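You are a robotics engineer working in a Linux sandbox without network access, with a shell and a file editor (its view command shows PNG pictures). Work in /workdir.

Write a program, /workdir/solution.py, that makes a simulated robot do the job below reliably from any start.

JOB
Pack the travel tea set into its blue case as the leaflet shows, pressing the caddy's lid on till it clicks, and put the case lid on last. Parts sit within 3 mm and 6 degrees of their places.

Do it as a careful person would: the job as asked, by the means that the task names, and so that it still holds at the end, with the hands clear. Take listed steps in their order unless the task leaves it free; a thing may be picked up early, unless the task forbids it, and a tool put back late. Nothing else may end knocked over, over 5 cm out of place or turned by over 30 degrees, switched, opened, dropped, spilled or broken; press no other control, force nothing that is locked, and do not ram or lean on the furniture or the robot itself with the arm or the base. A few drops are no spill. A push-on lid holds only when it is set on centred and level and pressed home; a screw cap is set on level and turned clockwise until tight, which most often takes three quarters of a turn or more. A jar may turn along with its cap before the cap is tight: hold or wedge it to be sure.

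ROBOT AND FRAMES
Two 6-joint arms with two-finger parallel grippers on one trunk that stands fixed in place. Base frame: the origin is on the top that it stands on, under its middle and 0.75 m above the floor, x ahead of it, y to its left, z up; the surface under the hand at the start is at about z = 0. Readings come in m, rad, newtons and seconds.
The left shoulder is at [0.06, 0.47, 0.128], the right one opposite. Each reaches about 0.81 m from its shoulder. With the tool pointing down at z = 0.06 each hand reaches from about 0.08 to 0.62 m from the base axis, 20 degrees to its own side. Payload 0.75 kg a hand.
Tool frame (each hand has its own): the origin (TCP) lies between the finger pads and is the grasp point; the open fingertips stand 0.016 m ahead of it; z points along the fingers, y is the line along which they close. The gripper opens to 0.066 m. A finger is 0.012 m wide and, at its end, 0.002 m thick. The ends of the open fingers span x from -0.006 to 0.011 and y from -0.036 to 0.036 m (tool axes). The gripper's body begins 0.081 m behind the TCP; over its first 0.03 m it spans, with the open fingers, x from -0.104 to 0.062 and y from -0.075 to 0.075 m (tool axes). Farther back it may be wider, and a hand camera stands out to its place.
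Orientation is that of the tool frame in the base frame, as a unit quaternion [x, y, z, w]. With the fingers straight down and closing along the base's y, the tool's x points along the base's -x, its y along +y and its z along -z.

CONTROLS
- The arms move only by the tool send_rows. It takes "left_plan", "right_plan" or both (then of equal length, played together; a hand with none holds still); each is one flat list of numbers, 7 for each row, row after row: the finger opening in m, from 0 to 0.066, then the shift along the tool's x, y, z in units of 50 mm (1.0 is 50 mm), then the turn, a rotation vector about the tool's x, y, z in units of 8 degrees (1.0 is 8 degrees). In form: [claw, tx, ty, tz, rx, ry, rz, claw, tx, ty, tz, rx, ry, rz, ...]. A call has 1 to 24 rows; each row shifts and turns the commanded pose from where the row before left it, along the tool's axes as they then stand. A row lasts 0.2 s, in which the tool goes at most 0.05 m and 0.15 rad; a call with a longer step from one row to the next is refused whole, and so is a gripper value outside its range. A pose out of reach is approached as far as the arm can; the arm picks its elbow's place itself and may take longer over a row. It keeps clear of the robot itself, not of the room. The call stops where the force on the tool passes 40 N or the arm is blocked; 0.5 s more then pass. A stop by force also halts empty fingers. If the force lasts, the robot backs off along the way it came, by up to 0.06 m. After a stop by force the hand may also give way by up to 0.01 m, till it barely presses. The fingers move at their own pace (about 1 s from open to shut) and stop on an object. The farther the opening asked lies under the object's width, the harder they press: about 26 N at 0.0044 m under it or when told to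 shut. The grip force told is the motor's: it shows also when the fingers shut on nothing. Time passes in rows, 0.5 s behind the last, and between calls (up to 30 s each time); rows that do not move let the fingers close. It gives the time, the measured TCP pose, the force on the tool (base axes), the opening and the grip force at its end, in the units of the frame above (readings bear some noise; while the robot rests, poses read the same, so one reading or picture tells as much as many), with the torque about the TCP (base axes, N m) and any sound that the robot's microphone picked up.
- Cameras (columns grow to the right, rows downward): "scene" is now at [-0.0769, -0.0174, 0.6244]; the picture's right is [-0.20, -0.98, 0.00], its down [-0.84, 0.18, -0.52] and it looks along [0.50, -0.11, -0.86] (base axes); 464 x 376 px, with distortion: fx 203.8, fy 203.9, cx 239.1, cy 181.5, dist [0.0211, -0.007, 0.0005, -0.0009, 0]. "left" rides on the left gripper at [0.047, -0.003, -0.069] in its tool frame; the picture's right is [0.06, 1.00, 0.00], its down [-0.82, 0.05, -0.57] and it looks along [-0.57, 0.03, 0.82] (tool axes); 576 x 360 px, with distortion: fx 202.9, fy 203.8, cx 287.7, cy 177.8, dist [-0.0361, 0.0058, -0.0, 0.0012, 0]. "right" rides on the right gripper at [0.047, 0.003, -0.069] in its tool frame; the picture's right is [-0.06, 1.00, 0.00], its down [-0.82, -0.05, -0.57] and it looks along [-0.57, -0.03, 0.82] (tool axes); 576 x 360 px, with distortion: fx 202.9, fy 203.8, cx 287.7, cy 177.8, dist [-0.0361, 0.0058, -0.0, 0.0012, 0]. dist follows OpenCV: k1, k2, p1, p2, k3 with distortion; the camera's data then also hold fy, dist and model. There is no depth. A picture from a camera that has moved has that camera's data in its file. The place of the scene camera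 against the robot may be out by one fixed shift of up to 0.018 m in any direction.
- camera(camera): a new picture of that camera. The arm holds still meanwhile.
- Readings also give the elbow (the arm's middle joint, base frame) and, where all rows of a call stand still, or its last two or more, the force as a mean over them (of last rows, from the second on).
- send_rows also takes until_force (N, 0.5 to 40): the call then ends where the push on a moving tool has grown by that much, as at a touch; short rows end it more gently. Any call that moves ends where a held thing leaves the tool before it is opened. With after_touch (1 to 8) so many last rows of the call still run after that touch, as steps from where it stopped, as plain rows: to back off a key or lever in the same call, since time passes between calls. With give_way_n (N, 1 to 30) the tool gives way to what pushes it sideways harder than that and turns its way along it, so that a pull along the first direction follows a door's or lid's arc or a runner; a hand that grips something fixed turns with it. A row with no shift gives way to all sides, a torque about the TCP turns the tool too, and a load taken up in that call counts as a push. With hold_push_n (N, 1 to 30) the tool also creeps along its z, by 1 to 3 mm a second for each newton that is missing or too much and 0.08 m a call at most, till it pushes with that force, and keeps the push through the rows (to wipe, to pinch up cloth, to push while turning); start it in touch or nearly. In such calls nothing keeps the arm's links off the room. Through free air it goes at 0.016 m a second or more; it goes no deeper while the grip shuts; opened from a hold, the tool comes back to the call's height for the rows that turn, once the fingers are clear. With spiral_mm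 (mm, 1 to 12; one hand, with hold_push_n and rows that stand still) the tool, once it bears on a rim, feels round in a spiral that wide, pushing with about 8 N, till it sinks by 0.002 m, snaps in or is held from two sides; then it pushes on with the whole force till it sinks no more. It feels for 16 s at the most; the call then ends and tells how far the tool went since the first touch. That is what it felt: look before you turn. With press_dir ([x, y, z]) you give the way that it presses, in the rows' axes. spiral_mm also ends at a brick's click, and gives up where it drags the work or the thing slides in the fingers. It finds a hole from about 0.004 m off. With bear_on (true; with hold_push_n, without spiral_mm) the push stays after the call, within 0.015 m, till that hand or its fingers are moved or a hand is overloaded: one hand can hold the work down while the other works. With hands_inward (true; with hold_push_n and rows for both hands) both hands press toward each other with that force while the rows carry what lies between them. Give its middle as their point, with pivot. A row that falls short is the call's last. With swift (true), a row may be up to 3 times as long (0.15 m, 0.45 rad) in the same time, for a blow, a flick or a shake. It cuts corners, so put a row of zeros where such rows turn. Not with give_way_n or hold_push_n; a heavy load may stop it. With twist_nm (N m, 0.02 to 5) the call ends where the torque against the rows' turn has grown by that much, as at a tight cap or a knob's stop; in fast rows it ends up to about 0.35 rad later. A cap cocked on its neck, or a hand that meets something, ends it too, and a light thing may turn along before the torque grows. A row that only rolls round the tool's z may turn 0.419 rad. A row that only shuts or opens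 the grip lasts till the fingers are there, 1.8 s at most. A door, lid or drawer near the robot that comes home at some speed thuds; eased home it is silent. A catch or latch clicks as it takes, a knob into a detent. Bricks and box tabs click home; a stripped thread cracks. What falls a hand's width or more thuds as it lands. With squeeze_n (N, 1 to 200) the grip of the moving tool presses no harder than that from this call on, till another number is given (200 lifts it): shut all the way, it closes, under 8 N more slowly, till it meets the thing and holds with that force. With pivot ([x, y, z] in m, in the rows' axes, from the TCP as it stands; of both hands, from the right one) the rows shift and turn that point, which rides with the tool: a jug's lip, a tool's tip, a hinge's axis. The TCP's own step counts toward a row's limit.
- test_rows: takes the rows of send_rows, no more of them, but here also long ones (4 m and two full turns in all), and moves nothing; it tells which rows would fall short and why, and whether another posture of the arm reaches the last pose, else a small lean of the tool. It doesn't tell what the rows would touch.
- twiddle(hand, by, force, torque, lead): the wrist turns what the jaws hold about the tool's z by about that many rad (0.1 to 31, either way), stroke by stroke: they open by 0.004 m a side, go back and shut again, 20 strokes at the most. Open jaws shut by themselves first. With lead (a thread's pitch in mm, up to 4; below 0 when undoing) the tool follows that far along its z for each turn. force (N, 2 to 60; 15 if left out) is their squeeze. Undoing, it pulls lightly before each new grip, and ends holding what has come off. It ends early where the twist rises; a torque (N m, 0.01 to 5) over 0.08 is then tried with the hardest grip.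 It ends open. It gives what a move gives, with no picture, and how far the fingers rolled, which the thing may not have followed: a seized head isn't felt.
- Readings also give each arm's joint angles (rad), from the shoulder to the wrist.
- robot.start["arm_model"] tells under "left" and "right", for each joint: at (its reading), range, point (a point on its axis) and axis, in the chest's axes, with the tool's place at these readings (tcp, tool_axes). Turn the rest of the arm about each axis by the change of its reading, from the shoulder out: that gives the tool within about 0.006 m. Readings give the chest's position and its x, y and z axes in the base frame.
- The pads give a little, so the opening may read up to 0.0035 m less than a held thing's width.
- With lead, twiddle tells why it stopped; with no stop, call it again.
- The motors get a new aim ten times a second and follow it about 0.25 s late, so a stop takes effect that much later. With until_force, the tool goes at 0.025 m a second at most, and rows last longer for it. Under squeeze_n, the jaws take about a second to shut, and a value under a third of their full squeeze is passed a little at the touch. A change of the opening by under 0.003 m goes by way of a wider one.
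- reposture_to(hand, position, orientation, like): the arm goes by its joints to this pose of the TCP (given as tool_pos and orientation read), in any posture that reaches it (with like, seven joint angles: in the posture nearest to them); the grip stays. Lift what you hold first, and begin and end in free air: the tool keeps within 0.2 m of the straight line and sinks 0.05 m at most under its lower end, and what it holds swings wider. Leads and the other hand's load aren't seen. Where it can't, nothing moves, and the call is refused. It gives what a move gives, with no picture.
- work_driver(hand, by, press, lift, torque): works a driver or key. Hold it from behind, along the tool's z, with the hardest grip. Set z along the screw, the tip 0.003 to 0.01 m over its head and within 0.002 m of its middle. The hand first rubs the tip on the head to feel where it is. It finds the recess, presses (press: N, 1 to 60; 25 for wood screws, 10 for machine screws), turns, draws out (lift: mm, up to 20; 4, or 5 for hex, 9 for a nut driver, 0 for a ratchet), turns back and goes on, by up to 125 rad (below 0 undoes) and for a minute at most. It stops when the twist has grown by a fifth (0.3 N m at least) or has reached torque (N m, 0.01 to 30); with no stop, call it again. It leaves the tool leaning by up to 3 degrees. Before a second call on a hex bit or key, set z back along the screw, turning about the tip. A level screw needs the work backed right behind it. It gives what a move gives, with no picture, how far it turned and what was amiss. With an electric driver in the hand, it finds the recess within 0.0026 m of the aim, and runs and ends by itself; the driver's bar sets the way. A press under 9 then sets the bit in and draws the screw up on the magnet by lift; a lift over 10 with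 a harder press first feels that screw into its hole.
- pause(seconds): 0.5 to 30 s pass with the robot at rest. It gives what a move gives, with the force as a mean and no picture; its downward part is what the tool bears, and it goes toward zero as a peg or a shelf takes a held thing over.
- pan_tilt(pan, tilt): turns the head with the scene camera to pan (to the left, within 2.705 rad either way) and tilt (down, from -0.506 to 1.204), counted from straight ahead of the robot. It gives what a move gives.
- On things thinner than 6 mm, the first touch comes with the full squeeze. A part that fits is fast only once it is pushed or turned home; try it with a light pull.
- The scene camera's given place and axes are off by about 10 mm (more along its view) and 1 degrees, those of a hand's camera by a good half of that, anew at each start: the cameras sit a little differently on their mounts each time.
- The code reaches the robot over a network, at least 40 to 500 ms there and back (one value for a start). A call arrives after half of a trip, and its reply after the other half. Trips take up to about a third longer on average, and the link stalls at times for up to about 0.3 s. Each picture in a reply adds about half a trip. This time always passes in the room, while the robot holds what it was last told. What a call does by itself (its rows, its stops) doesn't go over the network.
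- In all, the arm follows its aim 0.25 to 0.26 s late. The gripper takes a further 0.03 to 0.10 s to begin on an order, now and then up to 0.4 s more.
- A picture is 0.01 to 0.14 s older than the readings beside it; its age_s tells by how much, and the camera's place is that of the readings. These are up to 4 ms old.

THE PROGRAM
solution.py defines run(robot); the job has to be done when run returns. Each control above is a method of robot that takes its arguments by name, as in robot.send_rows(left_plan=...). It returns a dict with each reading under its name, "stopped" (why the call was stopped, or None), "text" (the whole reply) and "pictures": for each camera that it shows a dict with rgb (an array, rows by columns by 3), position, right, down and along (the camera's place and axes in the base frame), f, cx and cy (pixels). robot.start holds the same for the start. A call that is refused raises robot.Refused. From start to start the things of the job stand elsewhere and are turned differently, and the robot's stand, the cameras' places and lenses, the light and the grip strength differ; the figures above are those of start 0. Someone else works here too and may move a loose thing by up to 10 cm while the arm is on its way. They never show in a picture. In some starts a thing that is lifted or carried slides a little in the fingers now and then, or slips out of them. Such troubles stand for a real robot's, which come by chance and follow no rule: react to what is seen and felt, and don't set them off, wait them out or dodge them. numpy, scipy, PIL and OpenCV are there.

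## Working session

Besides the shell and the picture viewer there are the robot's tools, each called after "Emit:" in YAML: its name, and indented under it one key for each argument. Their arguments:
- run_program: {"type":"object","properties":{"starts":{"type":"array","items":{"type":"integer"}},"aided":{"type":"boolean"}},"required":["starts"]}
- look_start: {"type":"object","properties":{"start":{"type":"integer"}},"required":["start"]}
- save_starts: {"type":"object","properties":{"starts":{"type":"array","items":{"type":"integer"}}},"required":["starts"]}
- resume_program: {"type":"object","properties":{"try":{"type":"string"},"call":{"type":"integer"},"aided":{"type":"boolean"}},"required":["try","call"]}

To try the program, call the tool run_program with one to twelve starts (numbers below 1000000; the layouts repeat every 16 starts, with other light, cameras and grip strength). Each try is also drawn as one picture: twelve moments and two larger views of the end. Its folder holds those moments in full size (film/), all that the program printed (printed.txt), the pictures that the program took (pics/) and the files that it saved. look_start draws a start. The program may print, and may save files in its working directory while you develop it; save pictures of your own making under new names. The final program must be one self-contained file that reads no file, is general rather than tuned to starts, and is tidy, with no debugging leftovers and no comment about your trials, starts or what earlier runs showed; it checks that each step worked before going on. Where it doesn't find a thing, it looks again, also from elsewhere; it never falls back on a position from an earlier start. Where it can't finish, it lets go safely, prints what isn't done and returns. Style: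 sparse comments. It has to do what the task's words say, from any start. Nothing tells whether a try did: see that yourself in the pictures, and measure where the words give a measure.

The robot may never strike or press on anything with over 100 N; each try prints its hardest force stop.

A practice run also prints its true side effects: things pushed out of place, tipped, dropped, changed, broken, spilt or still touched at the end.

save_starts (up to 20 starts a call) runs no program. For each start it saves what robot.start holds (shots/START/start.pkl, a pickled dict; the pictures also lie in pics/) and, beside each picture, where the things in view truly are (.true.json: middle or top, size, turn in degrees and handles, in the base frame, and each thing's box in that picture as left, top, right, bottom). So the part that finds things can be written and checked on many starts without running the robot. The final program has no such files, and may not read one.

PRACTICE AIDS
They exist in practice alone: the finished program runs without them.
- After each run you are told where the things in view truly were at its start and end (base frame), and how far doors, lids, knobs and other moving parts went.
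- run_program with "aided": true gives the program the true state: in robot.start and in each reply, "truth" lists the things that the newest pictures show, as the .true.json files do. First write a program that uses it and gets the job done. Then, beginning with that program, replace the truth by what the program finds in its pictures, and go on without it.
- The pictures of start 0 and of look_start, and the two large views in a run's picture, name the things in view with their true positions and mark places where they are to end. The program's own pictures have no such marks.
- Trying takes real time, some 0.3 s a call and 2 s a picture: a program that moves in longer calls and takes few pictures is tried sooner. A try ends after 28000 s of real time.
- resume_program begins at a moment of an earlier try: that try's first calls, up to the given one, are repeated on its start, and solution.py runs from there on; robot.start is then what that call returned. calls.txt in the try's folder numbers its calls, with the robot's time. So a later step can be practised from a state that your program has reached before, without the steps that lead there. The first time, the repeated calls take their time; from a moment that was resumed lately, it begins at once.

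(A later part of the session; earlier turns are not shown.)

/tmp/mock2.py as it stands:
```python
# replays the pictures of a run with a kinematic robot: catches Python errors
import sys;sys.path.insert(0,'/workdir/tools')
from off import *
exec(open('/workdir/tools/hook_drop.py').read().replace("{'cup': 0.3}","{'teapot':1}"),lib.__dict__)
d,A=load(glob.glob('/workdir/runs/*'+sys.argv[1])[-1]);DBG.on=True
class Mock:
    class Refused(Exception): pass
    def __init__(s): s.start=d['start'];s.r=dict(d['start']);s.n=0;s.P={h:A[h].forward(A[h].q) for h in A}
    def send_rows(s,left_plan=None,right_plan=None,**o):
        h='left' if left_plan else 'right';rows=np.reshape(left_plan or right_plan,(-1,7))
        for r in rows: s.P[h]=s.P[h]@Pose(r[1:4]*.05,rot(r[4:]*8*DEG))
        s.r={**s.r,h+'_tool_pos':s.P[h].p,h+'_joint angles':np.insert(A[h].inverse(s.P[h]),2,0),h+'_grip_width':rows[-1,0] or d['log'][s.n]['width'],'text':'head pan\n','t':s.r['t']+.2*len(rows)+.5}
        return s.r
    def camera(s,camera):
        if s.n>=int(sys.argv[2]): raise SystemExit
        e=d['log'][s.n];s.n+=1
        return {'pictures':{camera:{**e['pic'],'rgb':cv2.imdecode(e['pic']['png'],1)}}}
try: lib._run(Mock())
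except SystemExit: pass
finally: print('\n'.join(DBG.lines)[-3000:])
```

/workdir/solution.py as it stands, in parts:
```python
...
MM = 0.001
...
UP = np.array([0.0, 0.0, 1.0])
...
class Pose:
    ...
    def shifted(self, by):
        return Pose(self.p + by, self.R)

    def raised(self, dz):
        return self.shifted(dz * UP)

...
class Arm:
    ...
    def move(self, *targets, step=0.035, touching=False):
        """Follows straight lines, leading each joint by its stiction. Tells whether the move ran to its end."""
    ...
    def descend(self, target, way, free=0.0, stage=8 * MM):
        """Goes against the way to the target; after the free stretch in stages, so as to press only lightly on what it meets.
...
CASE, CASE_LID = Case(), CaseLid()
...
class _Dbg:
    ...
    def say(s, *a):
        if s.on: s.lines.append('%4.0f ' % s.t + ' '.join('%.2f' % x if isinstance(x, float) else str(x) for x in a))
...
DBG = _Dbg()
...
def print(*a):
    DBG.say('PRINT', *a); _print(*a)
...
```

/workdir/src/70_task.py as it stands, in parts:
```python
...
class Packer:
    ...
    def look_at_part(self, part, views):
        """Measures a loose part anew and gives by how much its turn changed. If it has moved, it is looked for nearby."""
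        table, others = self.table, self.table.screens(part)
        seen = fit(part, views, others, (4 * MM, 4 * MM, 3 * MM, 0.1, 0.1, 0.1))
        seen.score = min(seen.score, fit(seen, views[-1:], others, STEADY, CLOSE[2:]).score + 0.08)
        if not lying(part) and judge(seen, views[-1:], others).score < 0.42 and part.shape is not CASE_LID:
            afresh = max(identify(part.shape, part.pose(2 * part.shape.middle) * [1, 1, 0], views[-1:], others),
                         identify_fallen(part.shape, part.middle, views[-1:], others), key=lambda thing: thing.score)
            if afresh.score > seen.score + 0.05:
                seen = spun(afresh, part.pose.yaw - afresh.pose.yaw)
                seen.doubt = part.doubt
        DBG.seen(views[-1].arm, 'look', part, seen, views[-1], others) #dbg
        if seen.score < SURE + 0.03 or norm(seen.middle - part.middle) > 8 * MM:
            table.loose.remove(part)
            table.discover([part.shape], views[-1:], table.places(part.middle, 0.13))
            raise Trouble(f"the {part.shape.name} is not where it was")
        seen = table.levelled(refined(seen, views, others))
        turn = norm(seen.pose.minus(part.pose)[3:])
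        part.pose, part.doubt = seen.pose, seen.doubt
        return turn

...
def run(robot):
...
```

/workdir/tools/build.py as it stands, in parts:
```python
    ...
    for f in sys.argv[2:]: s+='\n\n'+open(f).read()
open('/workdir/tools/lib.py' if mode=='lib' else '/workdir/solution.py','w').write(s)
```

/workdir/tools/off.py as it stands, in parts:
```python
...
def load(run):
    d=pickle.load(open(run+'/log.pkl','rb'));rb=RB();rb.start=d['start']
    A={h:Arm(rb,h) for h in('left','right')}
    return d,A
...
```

```bash
cd /workdir && sed -i 's/CLOSE\[2:\]).score + 0.08)/CLOSE[2:]).score + 0.12)/' src/70_task.py && cat > tools/hook_spoil.py <<'E'
# dev only: spoils aims, leaves the gold lid unpressed, lets the case lid go astray
ODDS = {'case lid': 0.5, 'cup': 0.0, 'teapot': 0.0, 'strainer': 0.3, 'teapot lid': 0.0, 'caddy': 0.0, 'caddy lid': 0.0}
R_ = np.random.default_rng(); S_ = {}
def spoil(target, shape, attempt):
    key = shape.name, len(PK_[0].table.packed)
    if key not in S_:
        a = R_.uniform(0, 6.28); S_[key] = dict(by=np.array([np.cos(a), np.sin(a), 0]) * R_.uniform(3, 5) * MM * (R_.random() < 0.3), n=0)
        if S_[key]['by'].any(): DBG.say('SPOIL', key, S_[key]['by'] * 1000)
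    S_[key]['n'] += 1
    return target.shifted(S_[key]['by']) if S_[key]['n'] <= 2 else target
DBG.spoil = spoil
PK_ = []
_init = Packer.__init__
def init(self, robot):
    global R_
    _init(self, robot); PK_.append(self); R_ = np.random.default_rng(int(abs(self.arms[0].q[0]) * 1e7) % 100000)
Packer.__init__ = init
_press = Arm.press
def press(self, depth):
    if 'press' not in S_:
        S_['press'] = 1
        if R_.random() < 0.6: return DBG.say('NOPRESS')
    _press(self, depth)
Arm.press = press
_let_go = Packer.let_go
def let_go(self, arm):
    if arm.load.shape is CASE_LID and self.watcher and 'astray' not in S_:
        S_['astray'] = 1
        if R_.random() < 0.6:
            a = R_.uniform(0, 6.28); DBG.say('ASTRAY'); p = arm.pose
            arm.move(p.raised(0.016), step=4 * MM); p = p.shifted(np.array([np.cos(a), np.sin(a), 0]) * 5 * MM)
            arm.move(p.raised(0.016), step=4 * MM); arm.descend(p, UP, 0, 4 * MM)
    return _let_go(self, arm)
Packer.let_go = let_go
E
python3 tools/build.py dev tools/hook_drop.py tools/hook_spoil.py && timeout 400 python3 - <<'E'
import re,subprocess
s=open('/workdir/solution.py').read()
compile(s,'s','exec')
m=open('/workdir/tools/mock.py').read()
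open('/tmp/mock2.py','w').write(m.replace("try: lib._run","exec(open('/workdir/tools/hook_drop.py').read()+open('/workdir/tools/hook_spoil.py').read(),lib.__dict__)\ntry: lib._run"))
print(subprocess.run(['python3','/tmp/mock2.py','019_start33','24'],capture_output=True,text=True).__repr__()[-1500:].replace('\\n','\n'))
E
tail -3 solution.py
```

```text
 13 calibrated 4 0.49
  15    TEXT 
  18    TEXT 
  23    TEXT 
  24    TEXT 
  27    TEXT 
  29    TEXT 
  31    TEXT 
  34    TEXT 
  37    TEXT 
  37 calibrated 10 0.51
  39    TEXT 
  42    TEXT 
  46    TEXT 
  48    TEXT 
  48 calibrated 13 1.40
  48   discover caddy:0.52 caddy lid:0.47 cup:0.46 cup:0.46 cup:0.46 teapot lid:0.42 cup:0.41 teapot:0.38 strainer:0.37
  48 checkpoint 32 teapot
  48 PLAN teapot at [386.6 206.0   9.6] tilt 0 left cost 0.6 pitch 0 yaw 44->45 direct
  50    TEXT 
  50   #14 look teapot s=0.60 n=91 [-0.4  0.3 -0.3] [ 0.4 -0.1  1.5]
  51    TEXT 
  51   #15 look teapot s=0.58 n=173 [ 0.0  0.3 -0.1] [ 0.4 -0.0 -0.1]
  52    TEXT 
  53    TEXT 
  53    TEXT 
  54    TEXT 
  55    TEXT 
  55    free [ 2.5  1.3 30.0] [-0.4  1.3  0.1]
  56    TEXT 
  56    down 22.52 [ 0.5 -3.7 16.9] [-0.4  1.3  0.1]
  57    TEXT 
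  57    down 11.26 [ 0.1  3.2 17.6] [-0.4  1.3  0.1]
  58    TEXT 
  58 PRINT the fingers met something on the way to the teapot
  58 checkpoint 44 teapot
  58 PLAN teapot at [386.1 206.2   9.3] tilt 0 left cost 0.7 pitch 0 yaw -44->-45 direct
  62    TEXT 
  62   #16 look teapot s=0.13 n=0 [ 0.1 13.8  8.4] [-66.0  -1.4  -0.0]
  62   discover
  62 PRINT the teapot is not where it was
  62 checkpoint 46 teapot
  63    TEXT 
  67    TEXT 
  71    TEXT 
  73    TEXT 
  73   discover
  76    TEXT 
  79    TEXT 
  81    TEXT 
  84    TEXT 
  87    TEXT 
  90    TEXT 
  91    TEXT 
', stderr='')
            arm.move(p.raised(0.016), step=4 * MM); arm.descend(p, UP, 0, 4 * MM)
    return _let_go(self, arm)
Packer.let_go = let_go
```

Emit:
run_program:
  starts: [41,42,43,44,39,50,52,56]
  aided: true

```text
start 41: the program ran to its end; ended at 717 s after 522 calls; force stops 0; side effects: none; picture: runs/020_start41/film.png
truly, at the start (base frame, m): green tea cup middle [0.143, 0.214, 0.026], turned -51.0 degrees; green tea cup middle [0.101, -0.113, 0.02], turned 9.0 degrees; green tea cup middle [0.217, -0.07, 0.029], turned -111.0 degrees; green tea cup middle [0.266, 0.128, 0.029], turned -98.0 degrees; green travel teapot middle [0.385, 0.198, 0.037], turned -90.0 degrees; steel tea strainer middle [0.385, 0.125, 0.033], turned -90.0 degrees; green teapot lid middle [0.3, 0.205, 0.023], turned -90.0 degrees; red tea caddy middle [0.128, 0.1, 0.031], turned -103.0 degrees; blue case lid middle [0.317, -0.302, 0.069], turned -79.0 degrees; gold caddy lid middle [0.141, -0.038, 0.013], turned 29.0 degrees; wooden bead middle [0.243, 0.28, 0.021], turned 10.0 degrees; wooden bead middle [0.251, 0.293, 0.021], turned 135.0 degrees; tea set case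 middle [0.35, -0.04, 0.023], turned -90.0 degrees; wooden bead middle [0.229, 0.287, 0.021], turned -14.0 degrees; wooden bead middle [0.257, 0.307, 0.021], turned -100.0 degrees; wooden bead middle [0.238, 0.3, 0.021], turned 109.0 degrees
truly, at the end (base frame, m): blue case lid middle [0.35, -0.041, 0.087], turned 90.0 degrees; case lid middle [0.234, 0.331, 0.029], turned to -0.0 degrees (shut 0.0, open 170.0); bead case middle [0.234, 0.331, 0.021], turned -117.0 degrees; upper notebook cover middle [0.287, 0.363, 0.014], turned to -0.0 degrees (shut 0.0, open 178.0); notebook middle [0.287, 0.363, 0.01], turned -72.0 degrees; lower notebook cover middle [0.285, 0.361, 0.007], turned to -0.0 degrees (shut 0.0, open 178.0); notebook middle [0.285, 0.361, 0.003], turned -73.0 degrees; scribble pad middle [0.245, -0.5, 0.004], turned -98.0 degrees; tissue roll middle [0.409, 0.482, 0.05], turned -82.0 degrees; marker cap middle [0.484, 0.414, 0.06], turned -168.0 degrees; marker cap middle [0.5, 0.42, 0.05], turned -160.0 degrees; blue jumbo whiteboard marker middle [0.489, 0.366, 0.043], turned -168.0 degrees; plastic spatula middle [0.479, 0.357, 0.033], turned -149.0 degrees; marker cap middle [0.479, 0.351, 0.017], turned -87.0 degrees; marker cap middle [0.481, 0.37, 0.013], turned -89.0 degrees; blue pocket whiteboard marker middle [0.505, 0.378, 0.039], turned -160.0 degrees
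truly, parts that move: case lid turns from 0 (shut) to 170 (open) degrees: -0 at the start, -0 to -0 on the way, -0 at the end; upper notebook cover turns from 0 (shut) to 178 (open) degrees: -0 at the start, -0 to -0 on the way, -0 at the end; lower notebook cover turns from 0 (shut) to 178 (open) degrees: -0 at the start, -0 to -0 on the way, -0 at the end
the strainer was let fall
the strainer is not where it was
the case lid was let fall
The tea set is packed.
real 1260 s, cpu 100 s, 111 pictures, 411 calls, t=717

start 42: the program ran to its end; ended at 877 s after 573 calls; force stops 0; side effects: none; picture: runs/020_start42/film.png
truly, at the start (base frame, m): green tea cup middle [0.157, 0.164, 0.029], turned -66.0 degrees; green tea cup middle [0.201, 0.085, 0.029], turned -23.0 degrees; green tea cup middle [0.089, -0.131, 0.02], turned -22.0 degrees; green tea cup middle [0.29, 0.101, 0.029], turned 31.0 degrees; green travel teapot middle [0.377, 0.207, 0.036], turned -84.0 degrees; steel tea strainer middle [0.385, 0.075, 0.033], turned -90.0 degrees; green teapot lid middle [0.22, -0.01, 0.023], turned 134.0 degrees; red tea caddy middle [0.128, 0.079, 0.031], turned -71.0 degrees; blue case lid middle [0.291, -0.42, 0.069], turned -173.0 degrees; gold caddy lid middle [0.118, -0.031, 0.008], turned -143.0 degrees; tea set case middle [0.35, -0.09, 0.023], turned -90.0 degrees; tea set work board middle [0.3, -0.12, 0.005], turned -90.0 degrees; tea set leaflet middle [0.552, -0.11, 0.133], turned -90.0 degrees; wooden bead middle [0.243, 0.23, 0.021], turned 10.0 degrees; wooden bead middle [0.251, 0.243, 0.021], turned 135.0 degrees; wooden bead middle [0.229, 0.237, 0.021], turned -14.0 degrees
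truly, at the end (base frame, m): blue case lid middle [0.35, -0.09, 0.087], turned -90.0 degrees; case lid middle [0.234, 0.281, 0.029], turned to -0.0 degrees (shut 0.0, open 170.0); upper notebook cover middle [0.287, 0.313, 0.014], turned to -0.0 degrees (shut 0.0, open 178.0); bead case middle [0.234, 0.281, 0.021], turned -117.0 degrees; wooden bead middle [0.195, 0.271, 0.021], turned 35.0 degrees; notebook middle [0.287, 0.313, 0.01], turned -72.0 degrees; lower notebook cover middle [0.285, 0.311, 0.007], turned to -0.0 degrees (shut 0.0, open 178.0); notebook middle [0.285, 0.311, 0.003], turned -73.0 degrees; tissue roll middle [0.409, 0.432, 0.05], turned -82.0 degrees; scribble pad middle [0.245, -0.55, 0.004], turned -98.0 degrees; marker cap middle [0.484, 0.364, 0.06], turned -168.0 degrees; blue jumbo whiteboard marker middle [0.489, 0.316, 0.043], turned -168.0 degrees; plastic spatula middle [0.479, 0.307, 0.033], turned -149.0 degrees; marker cap middle [0.481, 0.32, 0.013], turned -89.0 degrees; marker cap middle [0.479, 0.301, 0.017], turned -87.0 degrees; blue pocket whiteboard marker middle [0.505, 0.328, 0.039], turned -160.0 degrees
truly, parts that move: case lid turns from 0 (shut) to 170 (open) degrees: -0 at the start, -0 to -0 on the way, -0 at the end; upper notebook cover turns from 0 (shut) to 178 (open) degrees: -0 at the start, -0 to -0 on the way, -0 at the end; lower notebook cover turns from 0 (shut) to 178 (open) degrees: -0 at the start, -0 to -0 on the way, -0 at the end
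the fingers met something on the way to the cup
the case lid does not sit right
The tea set is packed.
real 1466 s, cpu 79 s, 108 pictures, 465 calls, t=876

start 43: the program ran to its end; ended at 844 s after 498 calls; force stops 0; side effects: none; picture: runs/020_start43/film.png
truly, at the start (base frame, m): green tea cup middle [0.125, -0.015, 0.02], turned 39.0 degrees; green tea cup middle [0.127, 0.239, 0.02], turned 108.0 degrees; green tea cup middle [0.2, -0.013, 0.029], turned -100.0 degrees; green tea cup middle [0.364, 0.334, 0.02], turned -45.0 degrees; green travel teapot middle [0.251, 0.223, 0.037], turned 159.0 degrees; steel tea strainer middle [0.401, 0.191, 0.033], turned -68.0 degrees; green teapot lid middle [0.141, 0.092, 0.019], turned 103.0 degrees; red tea caddy middle [0.346, -0.144, 0.04], turned 127.0 degrees; blue case lid middle [0.311, -0.312, 0.069], turned -30.0 degrees; gold caddy lid middle [0.142, -0.109, 0.013], turned 64.0 degrees; tea set case middle [0.35, 0.01, 0.023], turned -90.0 degrees; tea set work board middle [0.3, -0.02, 0.005], turned -90.0 degrees; tea set leaflet middle [0.552, -0.01, 0.133], turned -90.0 degrees; wooden bead middle [0.243, 0.33, 0.021], turned 10.0 degrees; wooden bead middle [0.251, 0.343, 0.021], turned 135.0 degrees; wooden bead middle [0.257, 0.357, 0.021], turned -100.0 degrees
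truly, at the end (base frame, m): blue case lid middle [0.351, 0.011, 0.087], turned -90.0 degrees; case lid middle [0.234, 0.381, 0.029], turned to -0.0 degrees (shut 0.0, open 170.0); bead case middle [0.234, 0.381, 0.021], turned -117.0 degrees; upper notebook cover middle [0.287, 0.413, 0.014], turned to -0.0 degrees (shut 0.0, open 178.0); notebook middle [0.287, 0.413, 0.01], turned -72.0 degrees; lower notebook cover middle [0.286, 0.411, 0.007], turned to -0.0 degrees (shut 0.0, open 178.0); scribble pad middle [0.245, -0.45, 0.004], turned -98.0 degrees; notebook middle [0.286, 0.411, 0.003], turned -73.0 degrees; tissue roll middle [0.409, 0.532, 0.05], turned -82.0 degrees; marker cap middle [0.484, 0.464, 0.06], turned -168.0 degrees; plastic spatula middle [0.479, 0.407, 0.033], turned -149.0 degrees; blue jumbo whiteboard marker middle [0.489, 0.416, 0.043], turned -168.0 degrees; marker cap middle [0.479, 0.401, 0.017], turned -87.0 degrees; marker cap middle [0.5, 0.47, 0.05], turned -160.0 degrees; marker cap middle [0.481, 0.42, 0.013], turned -89.0 degrees; blue pocket whiteboard marker middle [0.505, 0.428, 0.039], turned -160.0 degrees
truly, parts that move: case lid turns from 0 (shut) to 170 (open) degrees: -0 at the start, -0 to -0 on the way, -0 at the end; upper notebook cover turns from 0 (shut) to 178 (open) degrees: -0 at the start, -0 to -0 on the way, -0 at the end; lower notebook cover turns from 0 (shut) to 178 (open) degrees: -0 at the start, -0 to -0 on the way, -0 at the end; binder clip lever turns from 0 (shut) to 38 (open) degrees: -0 at the start, -0 to -0 on the way, -0 at the end
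the case lid does not sit right
The tea set is packed.
real 1400 s, cpu 84 s, 102 pictures, 396 calls, t=844

start 44: the program ran to its end; ended at 683 s after 475 calls; force stops 0; side effects: none; picture: runs/020_start44/film.png
truly, at the start (base frame, m): green tea cup middle [0.23, 0.195, 0.029], turned 35.0 degrees; green tea cup middle [0.141, 0.049, 0.025], turned -42.0 degrees; green tea cup middle [0.137, 0.133, 0.024], turned 58.0 degrees; green tea cup middle [0.359, 0.111, 0.029], turned 169.0 degrees; green travel teapot middle [0.456, 0.208, 0.035], turned 162.0 degrees; steel tea strainer middle [0.086, -0.095, 0.024], turned 9.0 degrees; green teapot lid middle [0.35, 0.258, 0.02], turned 168.0 degrees; red tea caddy middle [0.358, -0.205, 0.04], turned -13.0 degrees; blue case lid middle [0.316, -0.357, 0.069], turned 163.0 degrees; gold caddy lid middle [0.234, -0.103, 0.017], turned -2.0 degrees; tea set case middle [0.35, -0.04, 0.023], turned -90.0 degrees; tea set work board middle [0.3, -0.07, 0.005], turned -90.0 degrees; tea set leaflet middle [0.552, -0.06, 0.133], turned -90.0 degrees; wooden bead middle [0.243, 0.28, 0.021], turned 10.0 degrees; wooden bead middle [0.251, 0.293, 0.021], turned 135.0 degrees; wooden bead middle [0.229, 0.287, 0.021], turned -14.0 degrees
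truly, at the end (base frame, m): blue case lid middle [0.351, -0.041, 0.087], turned 90.0 degrees; case lid middle [0.234, 0.331, 0.029], turned to -0.0 degrees (shut 0.0, open 170.0); wooden bead middle [0.228, 0.321, 0.021], turned -150.0 degrees; bead case middle [0.234, 0.331, 0.021], turned -117.0 degrees; wooden bead middle [0.223, 0.307, 0.021], turned 85.0 degrees; upper notebook cover middle [0.287, 0.363, 0.014], turned to -0.0 degrees (shut 0.0, open 178.0); notebook middle [0.287, 0.363, 0.01], turned -72.0 degrees; wooden bead middle [0.229, 0.287, 0.021], turned -14.0 degrees; lower notebook cover middle [0.286, 0.361, 0.007], turned to -0.0 degrees (shut 0.0, open 178.0); notebook middle [0.286, 0.361, 0.003], turned -73.0 degrees; scribble pad middle [0.245, -0.5, 0.004], turned -98.0 degrees; tissue roll middle [0.409, 0.482, 0.05], turned -82.0 degrees; marker cap middle [0.484, 0.414, 0.06], turned -168.0 degrees; blue jumbo whiteboard marker middle [0.489, 0.366, 0.043], turned -168.0 degrees; plastic spatula middle [0.479, 0.357, 0.033], turned -149.0 degrees; marker cap middle [0.479, 0.351, 0.017], turned -87.0 degrees
truly, parts that move: case lid turns from 0 (shut) to 170 (open) degrees: -0 at the start, -0 to -0 on the way, -0 at the end; upper notebook cover turns from 0 (shut) to 178 (open) degrees: -0 at the start, -0 to -0 on the way, -0 at the end; round key a slides from 0 (shut) to 1 (open) mm: -0 at the start, -0 to -0 on the way, -0 at the end; binder clip lever turns from 0 (shut) to 38 (open) degrees: -0 at the start, -0 to -0 on the way, -0 at the end; lower notebook cover turns from 0 (shut) to 178 (open) degrees: -0 at the start, -0 to -0 on the way, -0 at the end
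the case lid was let fall
the case lid is not where it was
The tea set is packed.
real 1227 s, cpu 97 s, 101 pictures, 374 calls, t=683

start 39: the program ran to its end; ended at 808 s after 587 calls; force stops 0; side effects: none; picture: runs/020_start39/film.png
truly, at the start (base frame, m): green tea cup middle [0.284, 0.2, 0.029], turned -142.0 degrees; green tea cup middle [0.134, -0.175, 0.024], turned 118.0 degrees; green tea cup middle [0.214, 0.101, 0.029], turned 13.0 degrees; green tea cup middle [0.11, 0.225, 0.02], turned 144.0 degrees; green travel teapot middle [0.4, 0.211, 0.037], turned 57.0 degrees; steel tea strainer middle [0.375, 0.114, 0.033], turned -99.0 degrees; green teapot lid middle [0.142, -0.003, 0.019], turned -160.0 degrees; red tea caddy middle [0.233, -0.091, 0.04], turned -61.0 degrees; blue case lid middle [0.312, -0.311, 0.069], turned -36.0 degrees; gold caddy lid middle [0.132, 0.142, 0.008], turned 91.0 degrees; wooden bead middle [0.243, 0.28, 0.021], turned 10.0 degrees; tea set case middle [0.35, -0.04, 0.023], turned -90.0 degrees; wooden bead middle [0.251, 0.293, 0.021], turned 135.0 degrees; tea set work board middle [0.3, -0.07, 0.005], turned -90.0 degrees; wooden bead middle [0.229, 0.287, 0.021], turned -14.0 degrees; wooden bead middle [0.257, 0.307, 0.021], turned -100.0 degrees
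truly, at the end (base frame, m): blue case lid middle [0.351, -0.041, 0.087], turned -90.0 degrees; case lid middle [0.234, 0.331, 0.029], turned to -0.0 degrees (shut 0.0, open 170.0); bead case middle [0.234, 0.331, 0.021], turned -117.0 degrees; upper notebook cover middle [0.287, 0.363, 0.014], turned to -0.0 degrees (shut 0.0, open 178.0); notebook middle [0.287, 0.363, 0.01], turned -72.0 degrees; lower notebook cover middle [0.286, 0.361, 0.007], turned to -0.0 degrees (shut 0.0, open 178.0); notebook middle [0.286, 0.361, 0.003], turned -73.0 degrees; scribble pad middle [0.245, -0.5, 0.004], turned -98.0 degrees; tissue roll middle [0.409, 0.482, 0.05], turned -82.0 degrees; marker cap middle [0.484, 0.414, 0.06], turned -168.0 degrees; blue jumbo whiteboard marker middle [0.489, 0.366, 0.043], turned -168.0 degrees; plastic spatula middle [0.479, 0.357, 0.033], turned -149.0 degrees; marker cap middle [0.479, 0.351, 0.017], turned -87.0 degrees; marker cap middle [0.481, 0.37, 0.013], turned -89.0 degrees; blue pocket whiteboard marker middle [0.505, 0.378, 0.039], turned -160.0 degrees; black pocket whiteboard marker middle [0.511, 0.39, 0.016], turned -89.0 degrees
truly, parts that move: case lid turns from 0 (shut) to 170 (open) degrees: -0 at the start, -0 to -0 on the way, -0 at the end; upper notebook cover turns from 0 (shut) to 178 (open) degrees: -0 at the start, -0 to -0 on the way, -0 at the end; lower notebook cover turns from 0 (shut) to 178 (open) degrees: -0 at the start, -0 to -0 on the way, -0 at the end
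the teapot lid does not sit right
the case lid was let fall
the case lid does not sit right
The tea set is packed.
real 1422 s, cpu 98 s, 126 pictures, 461 calls, t=808

start 50: the program ran to its end; ended at 876 s after 586 calls; force stops 0; side effects: none; picture: runs/020_start50/film.png
truly, at the start (base frame, m): green tea cup middle [0.164, 0.033, 0.029], turned 93.0 degrees; green tea cup middle [0.145, -0.218, 0.026], turned -97.0 degrees; green tea cup middle [0.165, -0.127, 0.029], turned -168.0 degrees; green tea cup middle [0.3, 0.125, 0.029], turned -90.0 degrees; green travel teapot middle [0.385, 0.216, 0.037], turned -176.0 degrees; steel tea strainer middle [0.385, 0.125, 0.033], turned -90.0 degrees; green teapot lid middle [0.216, 0.175, 0.023], turned 135.0 degrees; red tea caddy middle [0.227, 0.062, 0.04], turned 105.0 degrees; blue case lid middle [0.3, -0.28, 0.069], turned 0.0 degrees; gold caddy lid middle [0.105, 0.153, 0.008], turned 119.0 degrees; wooden bead middle [0.243, 0.28, 0.021], turned 10.0 degrees; tea set case middle [0.35, -0.04, 0.023], turned -90.0 degrees; wooden bead middle [0.251, 0.293, 0.021], turned 135.0 degrees; wooden bead middle [0.229, 0.287, 0.021], turned -14.0 degrees; wooden bead middle [0.257, 0.307, 0.021], turned -100.0 degrees; wooden bead middle [0.238, 0.3, 0.021], turned 109.0 degrees
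truly, at the end (base frame, m): blue case lid middle [0.353, -0.039, 0.087], turned 90.0 degrees; case lid middle [0.234, 0.331, 0.029], turned to -0.0 degrees (shut 0.0, open 170.0); bead case middle [0.234, 0.331, 0.021], turned -117.0 degrees; upper notebook cover middle [0.287, 0.363, 0.014], turned to -0.0 degrees (shut 0.0, open 178.0); notebook middle [0.287, 0.363, 0.01], turned -72.0 degrees; lower notebook cover middle [0.286, 0.361, 0.007], turned to -0.0 degrees (shut 0.0, open 178.0); notebook middle [0.286, 0.361, 0.003], turned -73.0 degrees; scribble pad middle [0.245, -0.5, 0.004], turned -98.0 degrees; tissue roll middle [0.409, 0.482, 0.05], turned -82.0 degrees; marker cap middle [0.484, 0.414, 0.06], turned -168.0 degrees; marker cap middle [0.5, 0.42, 0.05], turned -160.0 degrees; blue jumbo whiteboard marker middle [0.489, 0.366, 0.043], turned -168.0 degrees; plastic spatula middle [0.479, 0.357, 0.033], turned -149.0 degrees; marker cap middle [0.479, 0.351, 0.017], turned -87.0 degrees; blue pocket whiteboard marker middle [0.505, 0.378, 0.039], turned -160.0 degrees; black pocket whiteboard marker middle [0.511, 0.39, 0.016], turned -89.0 degrees
truly, parts that move: case lid turns from 0 (shut) to 170 (open) degrees: -0 at the start, -0 to -0 on the way, -0 at the end; upper notebook cover turns from 0 (shut) to 178 (open) degrees: -0 at the start, -0 to -0 on the way, -0 at the end; lower notebook cover turns from 0 (shut) to 178 (open) degrees: -0 at the start, -0 to -0 on the way, -0 at the end
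the strainer was let fall
the strainer is not where it was
the strainer is turned otherwise than it seemed
the strainer has shifted too far in the fingers
The tea set is packed.
real 1544 s, cpu 100 s, 112 pictures, 474 calls, t=876

start 52: the program ran to its end; ended at 714 s after 468 calls; force stops 0; side effects: none; picture: runs/020_start52/film.png
truly, at the start (base frame, m): green tea cup middle [0.315, 0.119, 0.029], turned 88.0 degrees; green tea cup middle [0.215, 0.125, 0.029], turned -90.0 degrees; green tea cup middle [0.223, 0.024, 0.029], turned 83.0 degrees; green tea cup middle [0.278, 0.182, 0.029], turned -16.0 degrees; green travel teapot middle [0.398, 0.239, 0.037], turned 2.0 degrees; steel tea strainer middle [0.378, 0.157, 0.033], turned 176.0 degrees; green teapot lid middle [0.138, 0.155, 0.018], turned -72.0 degrees; red tea caddy middle [0.202, -0.108, 0.04], turned -74.0 degrees; blue case lid middle [0.256, -0.358, 0.069], turned 121.0 degrees; gold caddy lid middle [0.083, -0.092, 0.008], turned -88.0 degrees; wooden bead middle [0.251, 0.293, 0.021], turned 135.0 degrees; wooden bead middle [0.243, 0.28, 0.021], turned 10.0 degrees; wooden bead middle [0.257, 0.307, 0.021], turned -100.0 degrees; wooden bead middle [0.238, 0.3, 0.021], turned 109.0 degrees; wooden bead middle [0.229, 0.287, 0.021], turned -14.0 degrees; wooden bead middle [0.242, 0.314, 0.021], turned -125.0 degrees
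truly, at the end (base frame, m): blue case lid middle [0.349, -0.039, 0.087], turned -90.0 degrees; case lid middle [0.234, 0.331, 0.029], turned to -0.0 degrees (shut 0.0, open 170.0); wooden bead middle [0.2, 0.335, 0.021], turned 160.0 degrees; wooden bead middle [0.214, 0.328, 0.021], turned -175.0 degrees; wooden bead middle [0.228, 0.321, 0.021], turned -150.0 degrees; wooden bead middle [0.195, 0.321, 0.021], turned 35.0 degrees; bead case middle [0.234, 0.331, 0.021], turned -117.0 degrees; wooden bead middle [0.209, 0.314, 0.021], turned 60.0 degrees; wooden bead middle [0.242, 0.314, 0.021], turned -125.0 degrees; wooden bead middle [0.223, 0.307, 0.021], turned 85.0 degrees; wooden bead middle [0.186, 0.308, 0.021], turned -90.0 degrees; wooden bead middle [0.2, 0.301, 0.021], turned -65.0 degrees; wooden bead middle [0.238, 0.3, 0.021], turned 109.0 degrees; wooden bead middle [0.257, 0.307, 0.021], turned -100.0 degrees; upper notebook cover middle [0.287, 0.363, 0.014], turned to -0.0 degrees (shut 0.0, open 178.0); wooden bead middle [0.215, 0.294, 0.021], turned -40.0 degrees
truly, parts that move: case lid turns from 0 (shut) to 170 (open) degrees: -0 at the start, -0 to -0 on the way, -0 at the end; upper notebook cover turns from 0 (shut) to 178 (open) degrees: -0 at the start, -0 to -0 on the way, -0 at the end
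the case lid was let fall
The tea set is packed.
real 1277 s, cpu 84 s, 104 pictures, 364 calls, t=714

start 56: the program ran to its end; ended at 675 s after 458 calls; force stops 0; side effects: none; picture: runs/020_start56/film.png
truly, at the start (base frame, m): green tea cup middle [0.346, 0.329, 0.02], turned -34.0 degrees; green tea cup middle [0.144, 0.055, 0.026], turned -12.0 degrees; green tea cup middle [0.215, 0.095, 0.029], turned -90.0 degrees; green tea cup middle [0.14, -0.045, 0.025], turned -117.0 degrees; green travel teapot middle [0.385, 0.248, 0.037], turned -90.0 degrees; steel tea strainer middle [0.385, 0.175, 0.033], turned -90.0 degrees; green teapot lid middle [0.281, 0.184, 0.023], turned -154.0 degrees; red tea caddy middle [0.103, 0.197, 0.022], turned -98.0 degrees; blue case lid middle [0.298, -0.269, 0.069], turned 112.0 degrees; gold caddy lid middle [0.223, 0.013, 0.017], turned 115.0 degrees; tea set case middle [0.35, 0.01, 0.023], turned -90.0 degrees; tea set work board middle [0.3, -0.02, 0.005], turned -90.0 degrees; tea set leaflet middle [0.552, -0.01, 0.133], turned -90.0 degrees; wooden bead middle [0.243, 0.33, 0.021], turned 10.0 degrees; wooden bead middle [0.251, 0.343, 0.021], turned 135.0 degrees; wooden bead middle [0.257, 0.357, 0.021], turned -100.0 degrees
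truly, at the end (base frame, m): blue case lid middle [0.349, 0.009, 0.087], turned -90.0 degrees; case lid middle [0.234, 0.381, 0.029], turned to -0.0 degrees (shut 0.0, open 170.0); bead case middle [0.234, 0.381, 0.021], turned -117.0 degrees; upper notebook cover middle [0.287, 0.413, 0.014], turned to -0.0 degrees (shut 0.0, open 178.0); notebook middle [0.287, 0.413, 0.01], turned -72.0 degrees; lower notebook cover middle [0.285, 0.411, 0.007], turned to -0.0 degrees (shut 0.0, open 178.0); notebook middle [0.285, 0.411, 0.003], turned -73.0 degrees; scribble pad middle [0.245, -0.45, 0.004], turned -98.0 degrees; tissue roll middle [0.409, 0.532, 0.05], turned -82.0 degrees; marker cap middle [0.484, 0.464, 0.06], turned -168.0 degrees; plastic spatula middle [0.479, 0.407, 0.033], turned -149.0 degrees; blue jumbo whiteboard marker middle [0.489, 0.416, 0.043], turned -168.0 degrees; marker cap middle [0.479, 0.401, 0.017], turned -87.0 degrees; marker cap middle [0.481, 0.42, 0.013], turned -89.0 degrees; blue pocket whiteboard marker middle [0.505, 0.428, 0.039], turned -160.0 degrees; black pocket whiteboard marker middle [0.511, 0.44, 0.016], turned -89.0 degrees
truly, parts that move: case lid turns from 0 (shut) to 170 (open) degrees: -0 at the start, -0 to -0 on the way, -0 at the end; upper notebook cover turns from 0 (shut) to 178 (open) degrees: -0 at the start, -0 to -0 on the way, -0 at the end; lower notebook cover turns from 0 (shut) to 178 (open) degrees: -0 at the start, -0 to -0 on the way, -0 at the end
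the strainer was let fall
The tea set is packed.
real 1250 s, cpu 137 s, 97 pictures, 361 calls, t=675
```

```bash
cd /workdir && rm -rf src_020 && cp -r src src_020 && python3 tools/verify.py 020; for r in runs/020_start*; do echo ${r:9} $(grep -E "SPOIL|NOPRESS|ASTRAY|DROP|PRINT| left |spiral|snap|pop" $r/debug.txt | grep -v "real " | sed -E 's/^ *[0-9]+ +//; s/PRINT the //; s/left /L/; s/TEXT.*heard: /H:/; s/\[.*\]//' | cut -c1-34 | tr '\n' ';'); done
```

```text
/020_start39 case -90.0 lid(-0,0,0) cup(-0,-1,0) cup(0,-0,0) cup(0,-1,0) cup(1,0,0) lid(2,1,0) teap(1,-1,0 y-89) cadd(-0,0,0 y-91) stra(2,-0,0)
/020_start41 case -90.0 lid(1,0,0) cup(2,-0,0) cup(1,1,0) cup(1,-0,0) cup(0,0,0) lid(1,-0,0) teap(1,-2,0 y-91) cadd(1,0,0 y-89) stra(1,-1,0)
/020_start42 case -90.0 lid(-0,-1,0) cup(-1,1,0) cup(1,-1,0) cup(1,-0,0) cup(0,0,0) lid(2,-3,0) teap(1,-2,0 y-89) cadd(-0,-1,0 y-90) stra(2,-2,0)
/020_start43 case -90.0 lid(-0,1,0) cup(1,-1,0) cup(0,-1,0) cup(0,1,0) cup(1,1,0) lid(2,-1,0) teap(1,-1,0 y-90) cadd(-0,1,0 y-90) stra(2,-1,0)
/020_start44 case -90.0 lid(1,1,0) cup(-0,-0,0) cup(0,-0,0) cup(0,-2,0) cup(1,-1,0) lid(1,-0,0) teap(1,-1,0 y-90) cadd(1,1,0 y-92) stra(1,-0,0)
/020_start50 case -90.0 lid(-1,0,0) cup(1,-0,0) cup(0,-1,0) cup(0,-1,0) cup(0,1,0) lid(-0,-1,0) teap(-1,-1,0 y-87) cadd(-1,0,0 y-91) stra(-1,-0,0)
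/020_start52 case -90.0 lid(-1,-1,0) cup(-1,-0,0) cup(0,-0,0) cup(0,-0,0) cup(0,1,0) lid(-0,-3,0) teap(-1,-1,0 y-90) cadd(-1,-1,0 y-91) stra(-0,-2,0)
/020_start56 case -90.0 lid(1,1,0) cup(1,-0,0) cup(0,-0,0) cup(-1,1,0) cup(0,-1,0) lid(1,-1,0) teap(-0,-1,0 y-90) cadd(1,1,0 y-91) stra(-0,-1,0)
start39 PLAN teapot at tilt 0 Lcost 0.6 p;L-0.16;PLAN strainer at tilt 0 Lcost 3.0;L0.12;PLAN teapot lid at tilt 18 Lcost ;SPOIL ('teapot lid', 2) ;L4.60;teapot lid does not sit right;PLAN teapot lid at tilt 18 Lcost ;L-1.23;SPOIL ('cup', 3) ;L2.18;PLAN cup at tilt 0 Lcost 1.3 pitc;L-0.39;PLAN cup at tilt 0 Lcost 1.9 pitc;L15.45;L-0.22;L-0.56;L-0.64;SPOIL ('caddy lid', 8) ;L8.38;H:snap;L-1.35;NOPRESS;DROP case lid 0.31 ;case lid was let fall;L-0.14;ASTRAY;case lid does not sit right;L9.51;L-0.64;PRINT The tea set is packed.;
start41 PLAN teapot at tilt 0 Lcost 0.6 p;L0.13;PLAN strainer at tilt 0 Lcost 3.0;DROP strainer 0.19 ;strainer was let fall;PLAN strainer at tilt 0 Lcost 3.0;strainer is not where it was;PLAN strainer at tilt 0 Lcost 3.0;SPOIL ('strainer', 1) ;L35.64;L-0.09;PLAN teapot lid at tilt 0 Lcost 0;L-0.87;SPOIL ('cup', 3) ;L19.10;L-0.29;PLAN cup at tilt 0 Lcost 1.3 pitc;L-0.36;PLAN cup at tilt 22 Lcost 2.0 pit;L15.10;L-0.49;L-0.70;SPOIL ('caddy', 7) ;L16.96;L-0.76;H:snap;L0.01;NOPRESS;DROP case lid 0.14 ;case lid was let fall;L0.30;PRINT The tea set is packed.;
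start42 PLAN teapot at tilt 17 Lcost 8.4 ;L0.25;PLAN strainer at tilt 0 Lcost 4.7;SPOIL ('strainer', 1) ;L33.06;L35.93;L-0.23;L0.57;L-0.07;PLAN cup at tilt 0 Lcost 1.6 pitc;L-0.05;L0.07;fingers met something on the way t;L-0.82;SPOIL ('caddy', 7) ;L18.90;L-0.78;L0.91;NOPRESS;H:snap;L-0.12;ASTRAY;case lid does not sit right;L0.30;PRINT The tea set is packed.;
start43 PLAN teapot at tilt 0 Lcost 0.5 p;SPOIL ('teapot', 0) ;L18.70;L-0.10;PLAN strainer at tilt 0 Lcost 2.7;L-0.08;PLAN teapot lid at tilt 18 Lcost ;L3.92;PLAN cup at tilt 0 Lcost 1.9 pitc;L0.25;PLAN cup at tilt 0 Lcost 1.3 pitc;L0.01;PLAN cup at tilt 0 Lcost 1.3 pitc;L12.85;L0.28;L-0.61;SPOIL ('caddy', 7) ;L19.32;L-1.19;H:snap;L-0.20;NOPRESS;SPOIL ('case lid', 9) ;L0.12;ASTRAY;case lid does not sit right;L0.06;PRINT The tea set is packed.;
start44 PLAN teapot at tilt 14 Lcost 2.5 ;L-0.07;PLAN strainer at tilt 0 Lcost 3.0;L1.04;PLAN teapot lid at tilt 23 Lcost ;L-0.71;L-0.14;PLAN cup at tilt 0 Lcost 1.3 pitc;SPOIL ('cup', 4) ;L14.28;L-0.16;PLAN cup at tilt 0 Lcost 1.9 pitc;L-0.01;L-0.82;L-0.20;SPOIL ('caddy lid', 8) ;L10.20;H:snap;L0.57;NOPRESS;DROP case lid 0.75 ;case lid was let fall;case lid is not where it was;L0.28;PRINT The tea set is packed.;
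start50 PLAN teapot at tilt 0 Lcost 0.6 p;SPOIL ('teapot', 0) ;L18.04;L0.18;PLAN strainer at tilt 0 Lcost 3.0;DROP strainer 0.52 ;strainer was let fall;PLAN strainer at tilt 0 Lcost 3.0;strainer is not where it was;PLAN strainer at tilt 21 Lcost 3.;strainer is turned otherwise than ;PLAN strainer at tilt 0 Lcost 3.1;L25.00;L22.66;L32.00;L24.89;strainer has shifted too far in th;PLAN strainer at tilt 0 Lcost 3.2;L-0.09;PLAN teapot lid at tilt 0 Lcost 0;L-0.58;SPOIL ('cup', 3) ;L17.77;L-0.51;PLAN cup at tilt 0 Lcost 1.3 pitc;L-0.73;L-0.72;SPOIL ('cup', 6) ;L17.78;L-0.37;L-1.49;L-0.19;NOPRESS;H:snap;SPOIL ('case lid', 9) ;L10.54;L9.30;spiral ;PRINT The tea set is packed.;
start52 PLAN teapot at tilt 0 Lcost 0.8 p;L-0.03;PLAN strainer at tilt 0 Lcost 3.0;SPOIL ('strainer', 1) ;L0.39;PLAN teapot lid at tilt 16 Lcost ;L1.21;L-0.60;PLAN cup at tilt 0 Lcost 1.3 pitc;L0.22;PLAN cup at tilt 0 Lcost 1.9 pitc;L0.74;SPOIL ('cup', 6) ;L16.91;L-1.19;SPOIL ('caddy', 7) ;L19.18;L-1.16;H:snap;L0.61;DROP case lid 0.14 ;case lid was let fall;SPOIL ('case lid', 9) ;L9.51;L-0.36;PRINT The tea set is packed.;
start56 PLAN teapot at tilt 0 Lcost 0.5 p;L0.12;PLAN strainer at tilt 0 Lcost 2.7;DROP strainer 0.22 ;strainer was let fall;PLAN strainer at tilt 0 Lcost 2.7;L4.92;PLAN teapot lid at tilt 0 Lcost 0;L-0.71;PLAN cup at tilt 26 Lcost 2.1 pit;L-0.42;PLAN cup at tilt 0 Lcost 1.3 pitc;L-0.40;PLAN cup at tilt 0 Lcost 1.3 pitc;L-1.29;SPOIL ('cup', 6) ;L19.69;L-0.42;PLAN caddy at tilt 89 Lcost 12.7 ;L-0.96;L0.04;H:snap;SPOIL ('case lid', 9) ;L0.48;PRINT The tea set is packed.;
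```

```bash
cd /workdir && grep -B9 -A12 "fingers met" runs/020_start42/debug.txt | cut -c1-150; echo; grep -B16 -A3 "teapot lid does not" runs/020_start39/debug.txt | cut -c1-150; echo; grep -h -A16 NOPRESS runs/020_start4[12]/debug.txt | cut -c1-150
```

```text
 481   #57 set cup s=0.60 n=71 [-0.6 -0.4 -1.6] [-0.3  0.0  0.0]
 481   #57 case case s=0.49 n=269 [-0.3 -0.4  0.2] [0.1 0.3 0.1]
 481   seated [ 1.4  0.9 -1.6] 0.30 0.00
 481 checkpoint 296 cup
 481 PLAN cup at [290.2  99.8   8.5] tilt 0 right cost 3.6 pitch -18 yaw 75->75 direct
 485   #58 look cup s=0.75 n=93 [ 0.4  0.9 -0.3] [-0.4 -0.1 -0.0]
 487   #59 look cup s=0.71 n=170 [-0.2 -0.2  0.8] [-0.4 -0.1  0.0]
 490    free [ 1.3 -0.9 12.3] [ -2.2 -10.5  -0.4]
 492    down 6.15 [ 0.8  3.3 11.5] [ 6.6 14.1  1.6]
 492 PRINT the fingers met something on the way to the cup
 496 checkpoint 306 cup
 496 PLAN cup at [290.4 100.8   9.0] tilt 0 right cost 3.9 pitch 18 yaw -150->-75 direct
 502   #60 look cup s=0.59 n=53 [-0.3 -0.3 -1.1] [ 1.3 -0.2  0.0]
 505   #61 look cup s=0.59 n=100 [0.1 0.6 0.7] [ 1.7 -0.1  0.0]
 509    free [-0.3  1.4 14.8] [-2.6 -8.5  1.1]
 510    down 7.40 [ 3.1 -2.1  4.6] [-1.1 -5.3  0.5]
 512    down 0.00 [-0.5  1.0  0.6] [1.2 2.6 3.0]
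 513   grasp error [-0.3  1.3 -1.4] width 43.00 33.00
 515   #62 hand cup s=0.68 n=43 [1.0 0.5 0.5] [ 0.0 -0.0  0.0] [3.7 0.0 4.5]
 515   low 45 [30.0 30.0 31.0 32.0 32.0 33.0 34.0 34.0 35.0 35.0 36.0 36.0 37.0 37.0 38.0 38.0 38.0 38.0 38.0 39.0 39.0 39.0 39.0 39.0 39.0 38.0 38.0 
 53.0 53.0 53.0 53.0 53.0 48.0]
 528   #63 hand cup s=0.67 n=43 [ 0.0 -0.2 -0.1] [-0.3  0.2  0.0] [3.6 0.1 4.6]

 195   #29 case case s=0.60 n=168 [-0.4  0.4 -0.6] [ 0.1 -0.1 -0.1]
 195 SPOIL ('teapot lid', 2) [ 3.4 -3.6  0.0]
 199   hover error [ 0.6 -0.3 -0.5 -0.1 -0.4  0.4]
 199   #30 hand teapot lid s=0.45 n=29 [-0.0  0.0 -0.1] [ 0.0 -0.3 -0.0] [2.4 0.1 9.1]
 199   #30 case case s=0.54 n=144 [-0.2  0.1  0.1] [ 0.3 -0.4 -0.1]
 200   hover error [-0.6 -0.0 -0.2 -0.1 -0.3 -0.0]
 201    free [-1.5 -0.3 14.6] [-1.6  1.8  2.0]
 202    down 11.70 [ 0.3  0.1 13.4] [ 7.8 -9.7 -0.1]
 204    down 8.77 [ 0.3 -0.5 10.5] [  8.6 -12.0   0.2]
 204    down 5.85 [ 0.9 -0.8  7.7] [ 5.9 -6.1  9.3]
 206    down 2.92 [ 1.2 -1.4  7.6] [ 3.0 -3.2  9.2]
 206   left 4.60
 211   level 0.25 0.47
 211   #31 set teapot lid s=0.53 n=72 [-2.8  3.9 -3.7] [-11.7 -12.5  -0.1]
 211   #31 case case s=0.57 n=215 [ 0.2  0.0 -0.4] [-0.0  0.1 -0.1]
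 211   seated [ 1.3 -1.3  2.0] 17.82 0.00
 211 PRINT the teapot lid does not sit right
 211 checkpoint 127 teapot lid
 211 PLAN teapot lid at [387.0  25.5  80.0] tilt 18 left cost 0.9 pitch 9 yaw -44->-179 direct
 216   #32 look teapot lid s=0.51 n=69 [ 1.5 -1.9 -0.5] [-0.1  0.0 -0.0]

 540 NOPRESS
 544   level 0.42 0.94
 544   #82 set caddy lid s=0.42 n=31 [-1.7 -1.9 -1.1] [-1.3  1.0  0.0]
 544   #82 case case s=0.36 n=126 [0.3 0.5 0.6] [ 0.1 -0.3 -0.1]
 544   seated [-0.4 -1.8 -1.5] 0.30 0.00
 544 checkpoint 420 case lid
 551   #83 case case s=0.38 n=324 [-0.3 -0.5 -0.3] [-0.1 -0.1  0.1]
 551   audit teapot lid 0.35 0.95 [ 1.6  0.6 -1.0]
 551   audit cup 0.57 0.84 [ 1.6 -0.2 -1.8]
 551   audit cup 0.61 0.84 [-0.4  0.6 -1.2]
 551   audit cup 0.70 0.83 [-0.1  1.1 -2.5]
 551   audit cup 0.55 0.94 [-0.0 -0.7 -0.8]
 551   audit caddy lid 0.36 0.81 [-0.8  0.5  0.7]
 551 PLAN case lid at [ 322.4 -298.9   11.0] tilt 0 right cost 1.0 pitch -9 yaw -78->90 direct
 558   #84 case case s=0.53 n=484 [-0.2 -1.2  0.2] [0.1 0.1 0.1]
 563   #85 look case lid s=0.60 n=64 [ 0.3  0.7 -0.7] [-0.2 -0.2 -0.2]
 564   #86 look case lid s=0.63 n=123 [-0.1  0.1 -0.5] [-0.3  0.1  0.0]
--
 663 NOPRESS
 669   level 0.44 0.94
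 669   #79 set caddy lid s=0.44 n=32 [-0.1  0.8 -0.9] [-0.4  1.0  0.0]
 669   #79 case case s=0.45 n=187 [-0.4  0.2 -0.2] [ 0.3 -0.2 -0.1]
 669   seated [0.8 1.2 0.7] 0.39 0.00
 676    free [-0.2  1.2  3.5] [2.1 1.2 3.3]
 677    down 0.00 [-0.4  1.7  0.0] [1.0 1.5 4.7]
 679    TEXT heard: snap
 679    press 6.00 [ 0.1 -0.1 -1.0] [ 2.6  4.1 11.9]
 684 checkpoint 436 case lid
 686   #80 case case s=0.42 n=350 [ 0.2 -0.7 -0.6] [ 0.6 -0.2  0.0]
 686   audit teapot lid 0.29 0.95 [ 0.9  1.8 -1.6]
 686   audit cup 0.59 0.83 [ 0.9  0.3 -1.7]
 686   audit cup 0.58 0.76 [ 0.2  1.2 -1.4]
 686   audit cup 0.66 0.88 [ 0.0  0.2 -1.8]
 686   audit cup 0.57 0.94 [ 0.1  0.1 -0.0]
 686   audit caddy lid 0.35 0.87 [-0.4 -0.5 -0.1]
```

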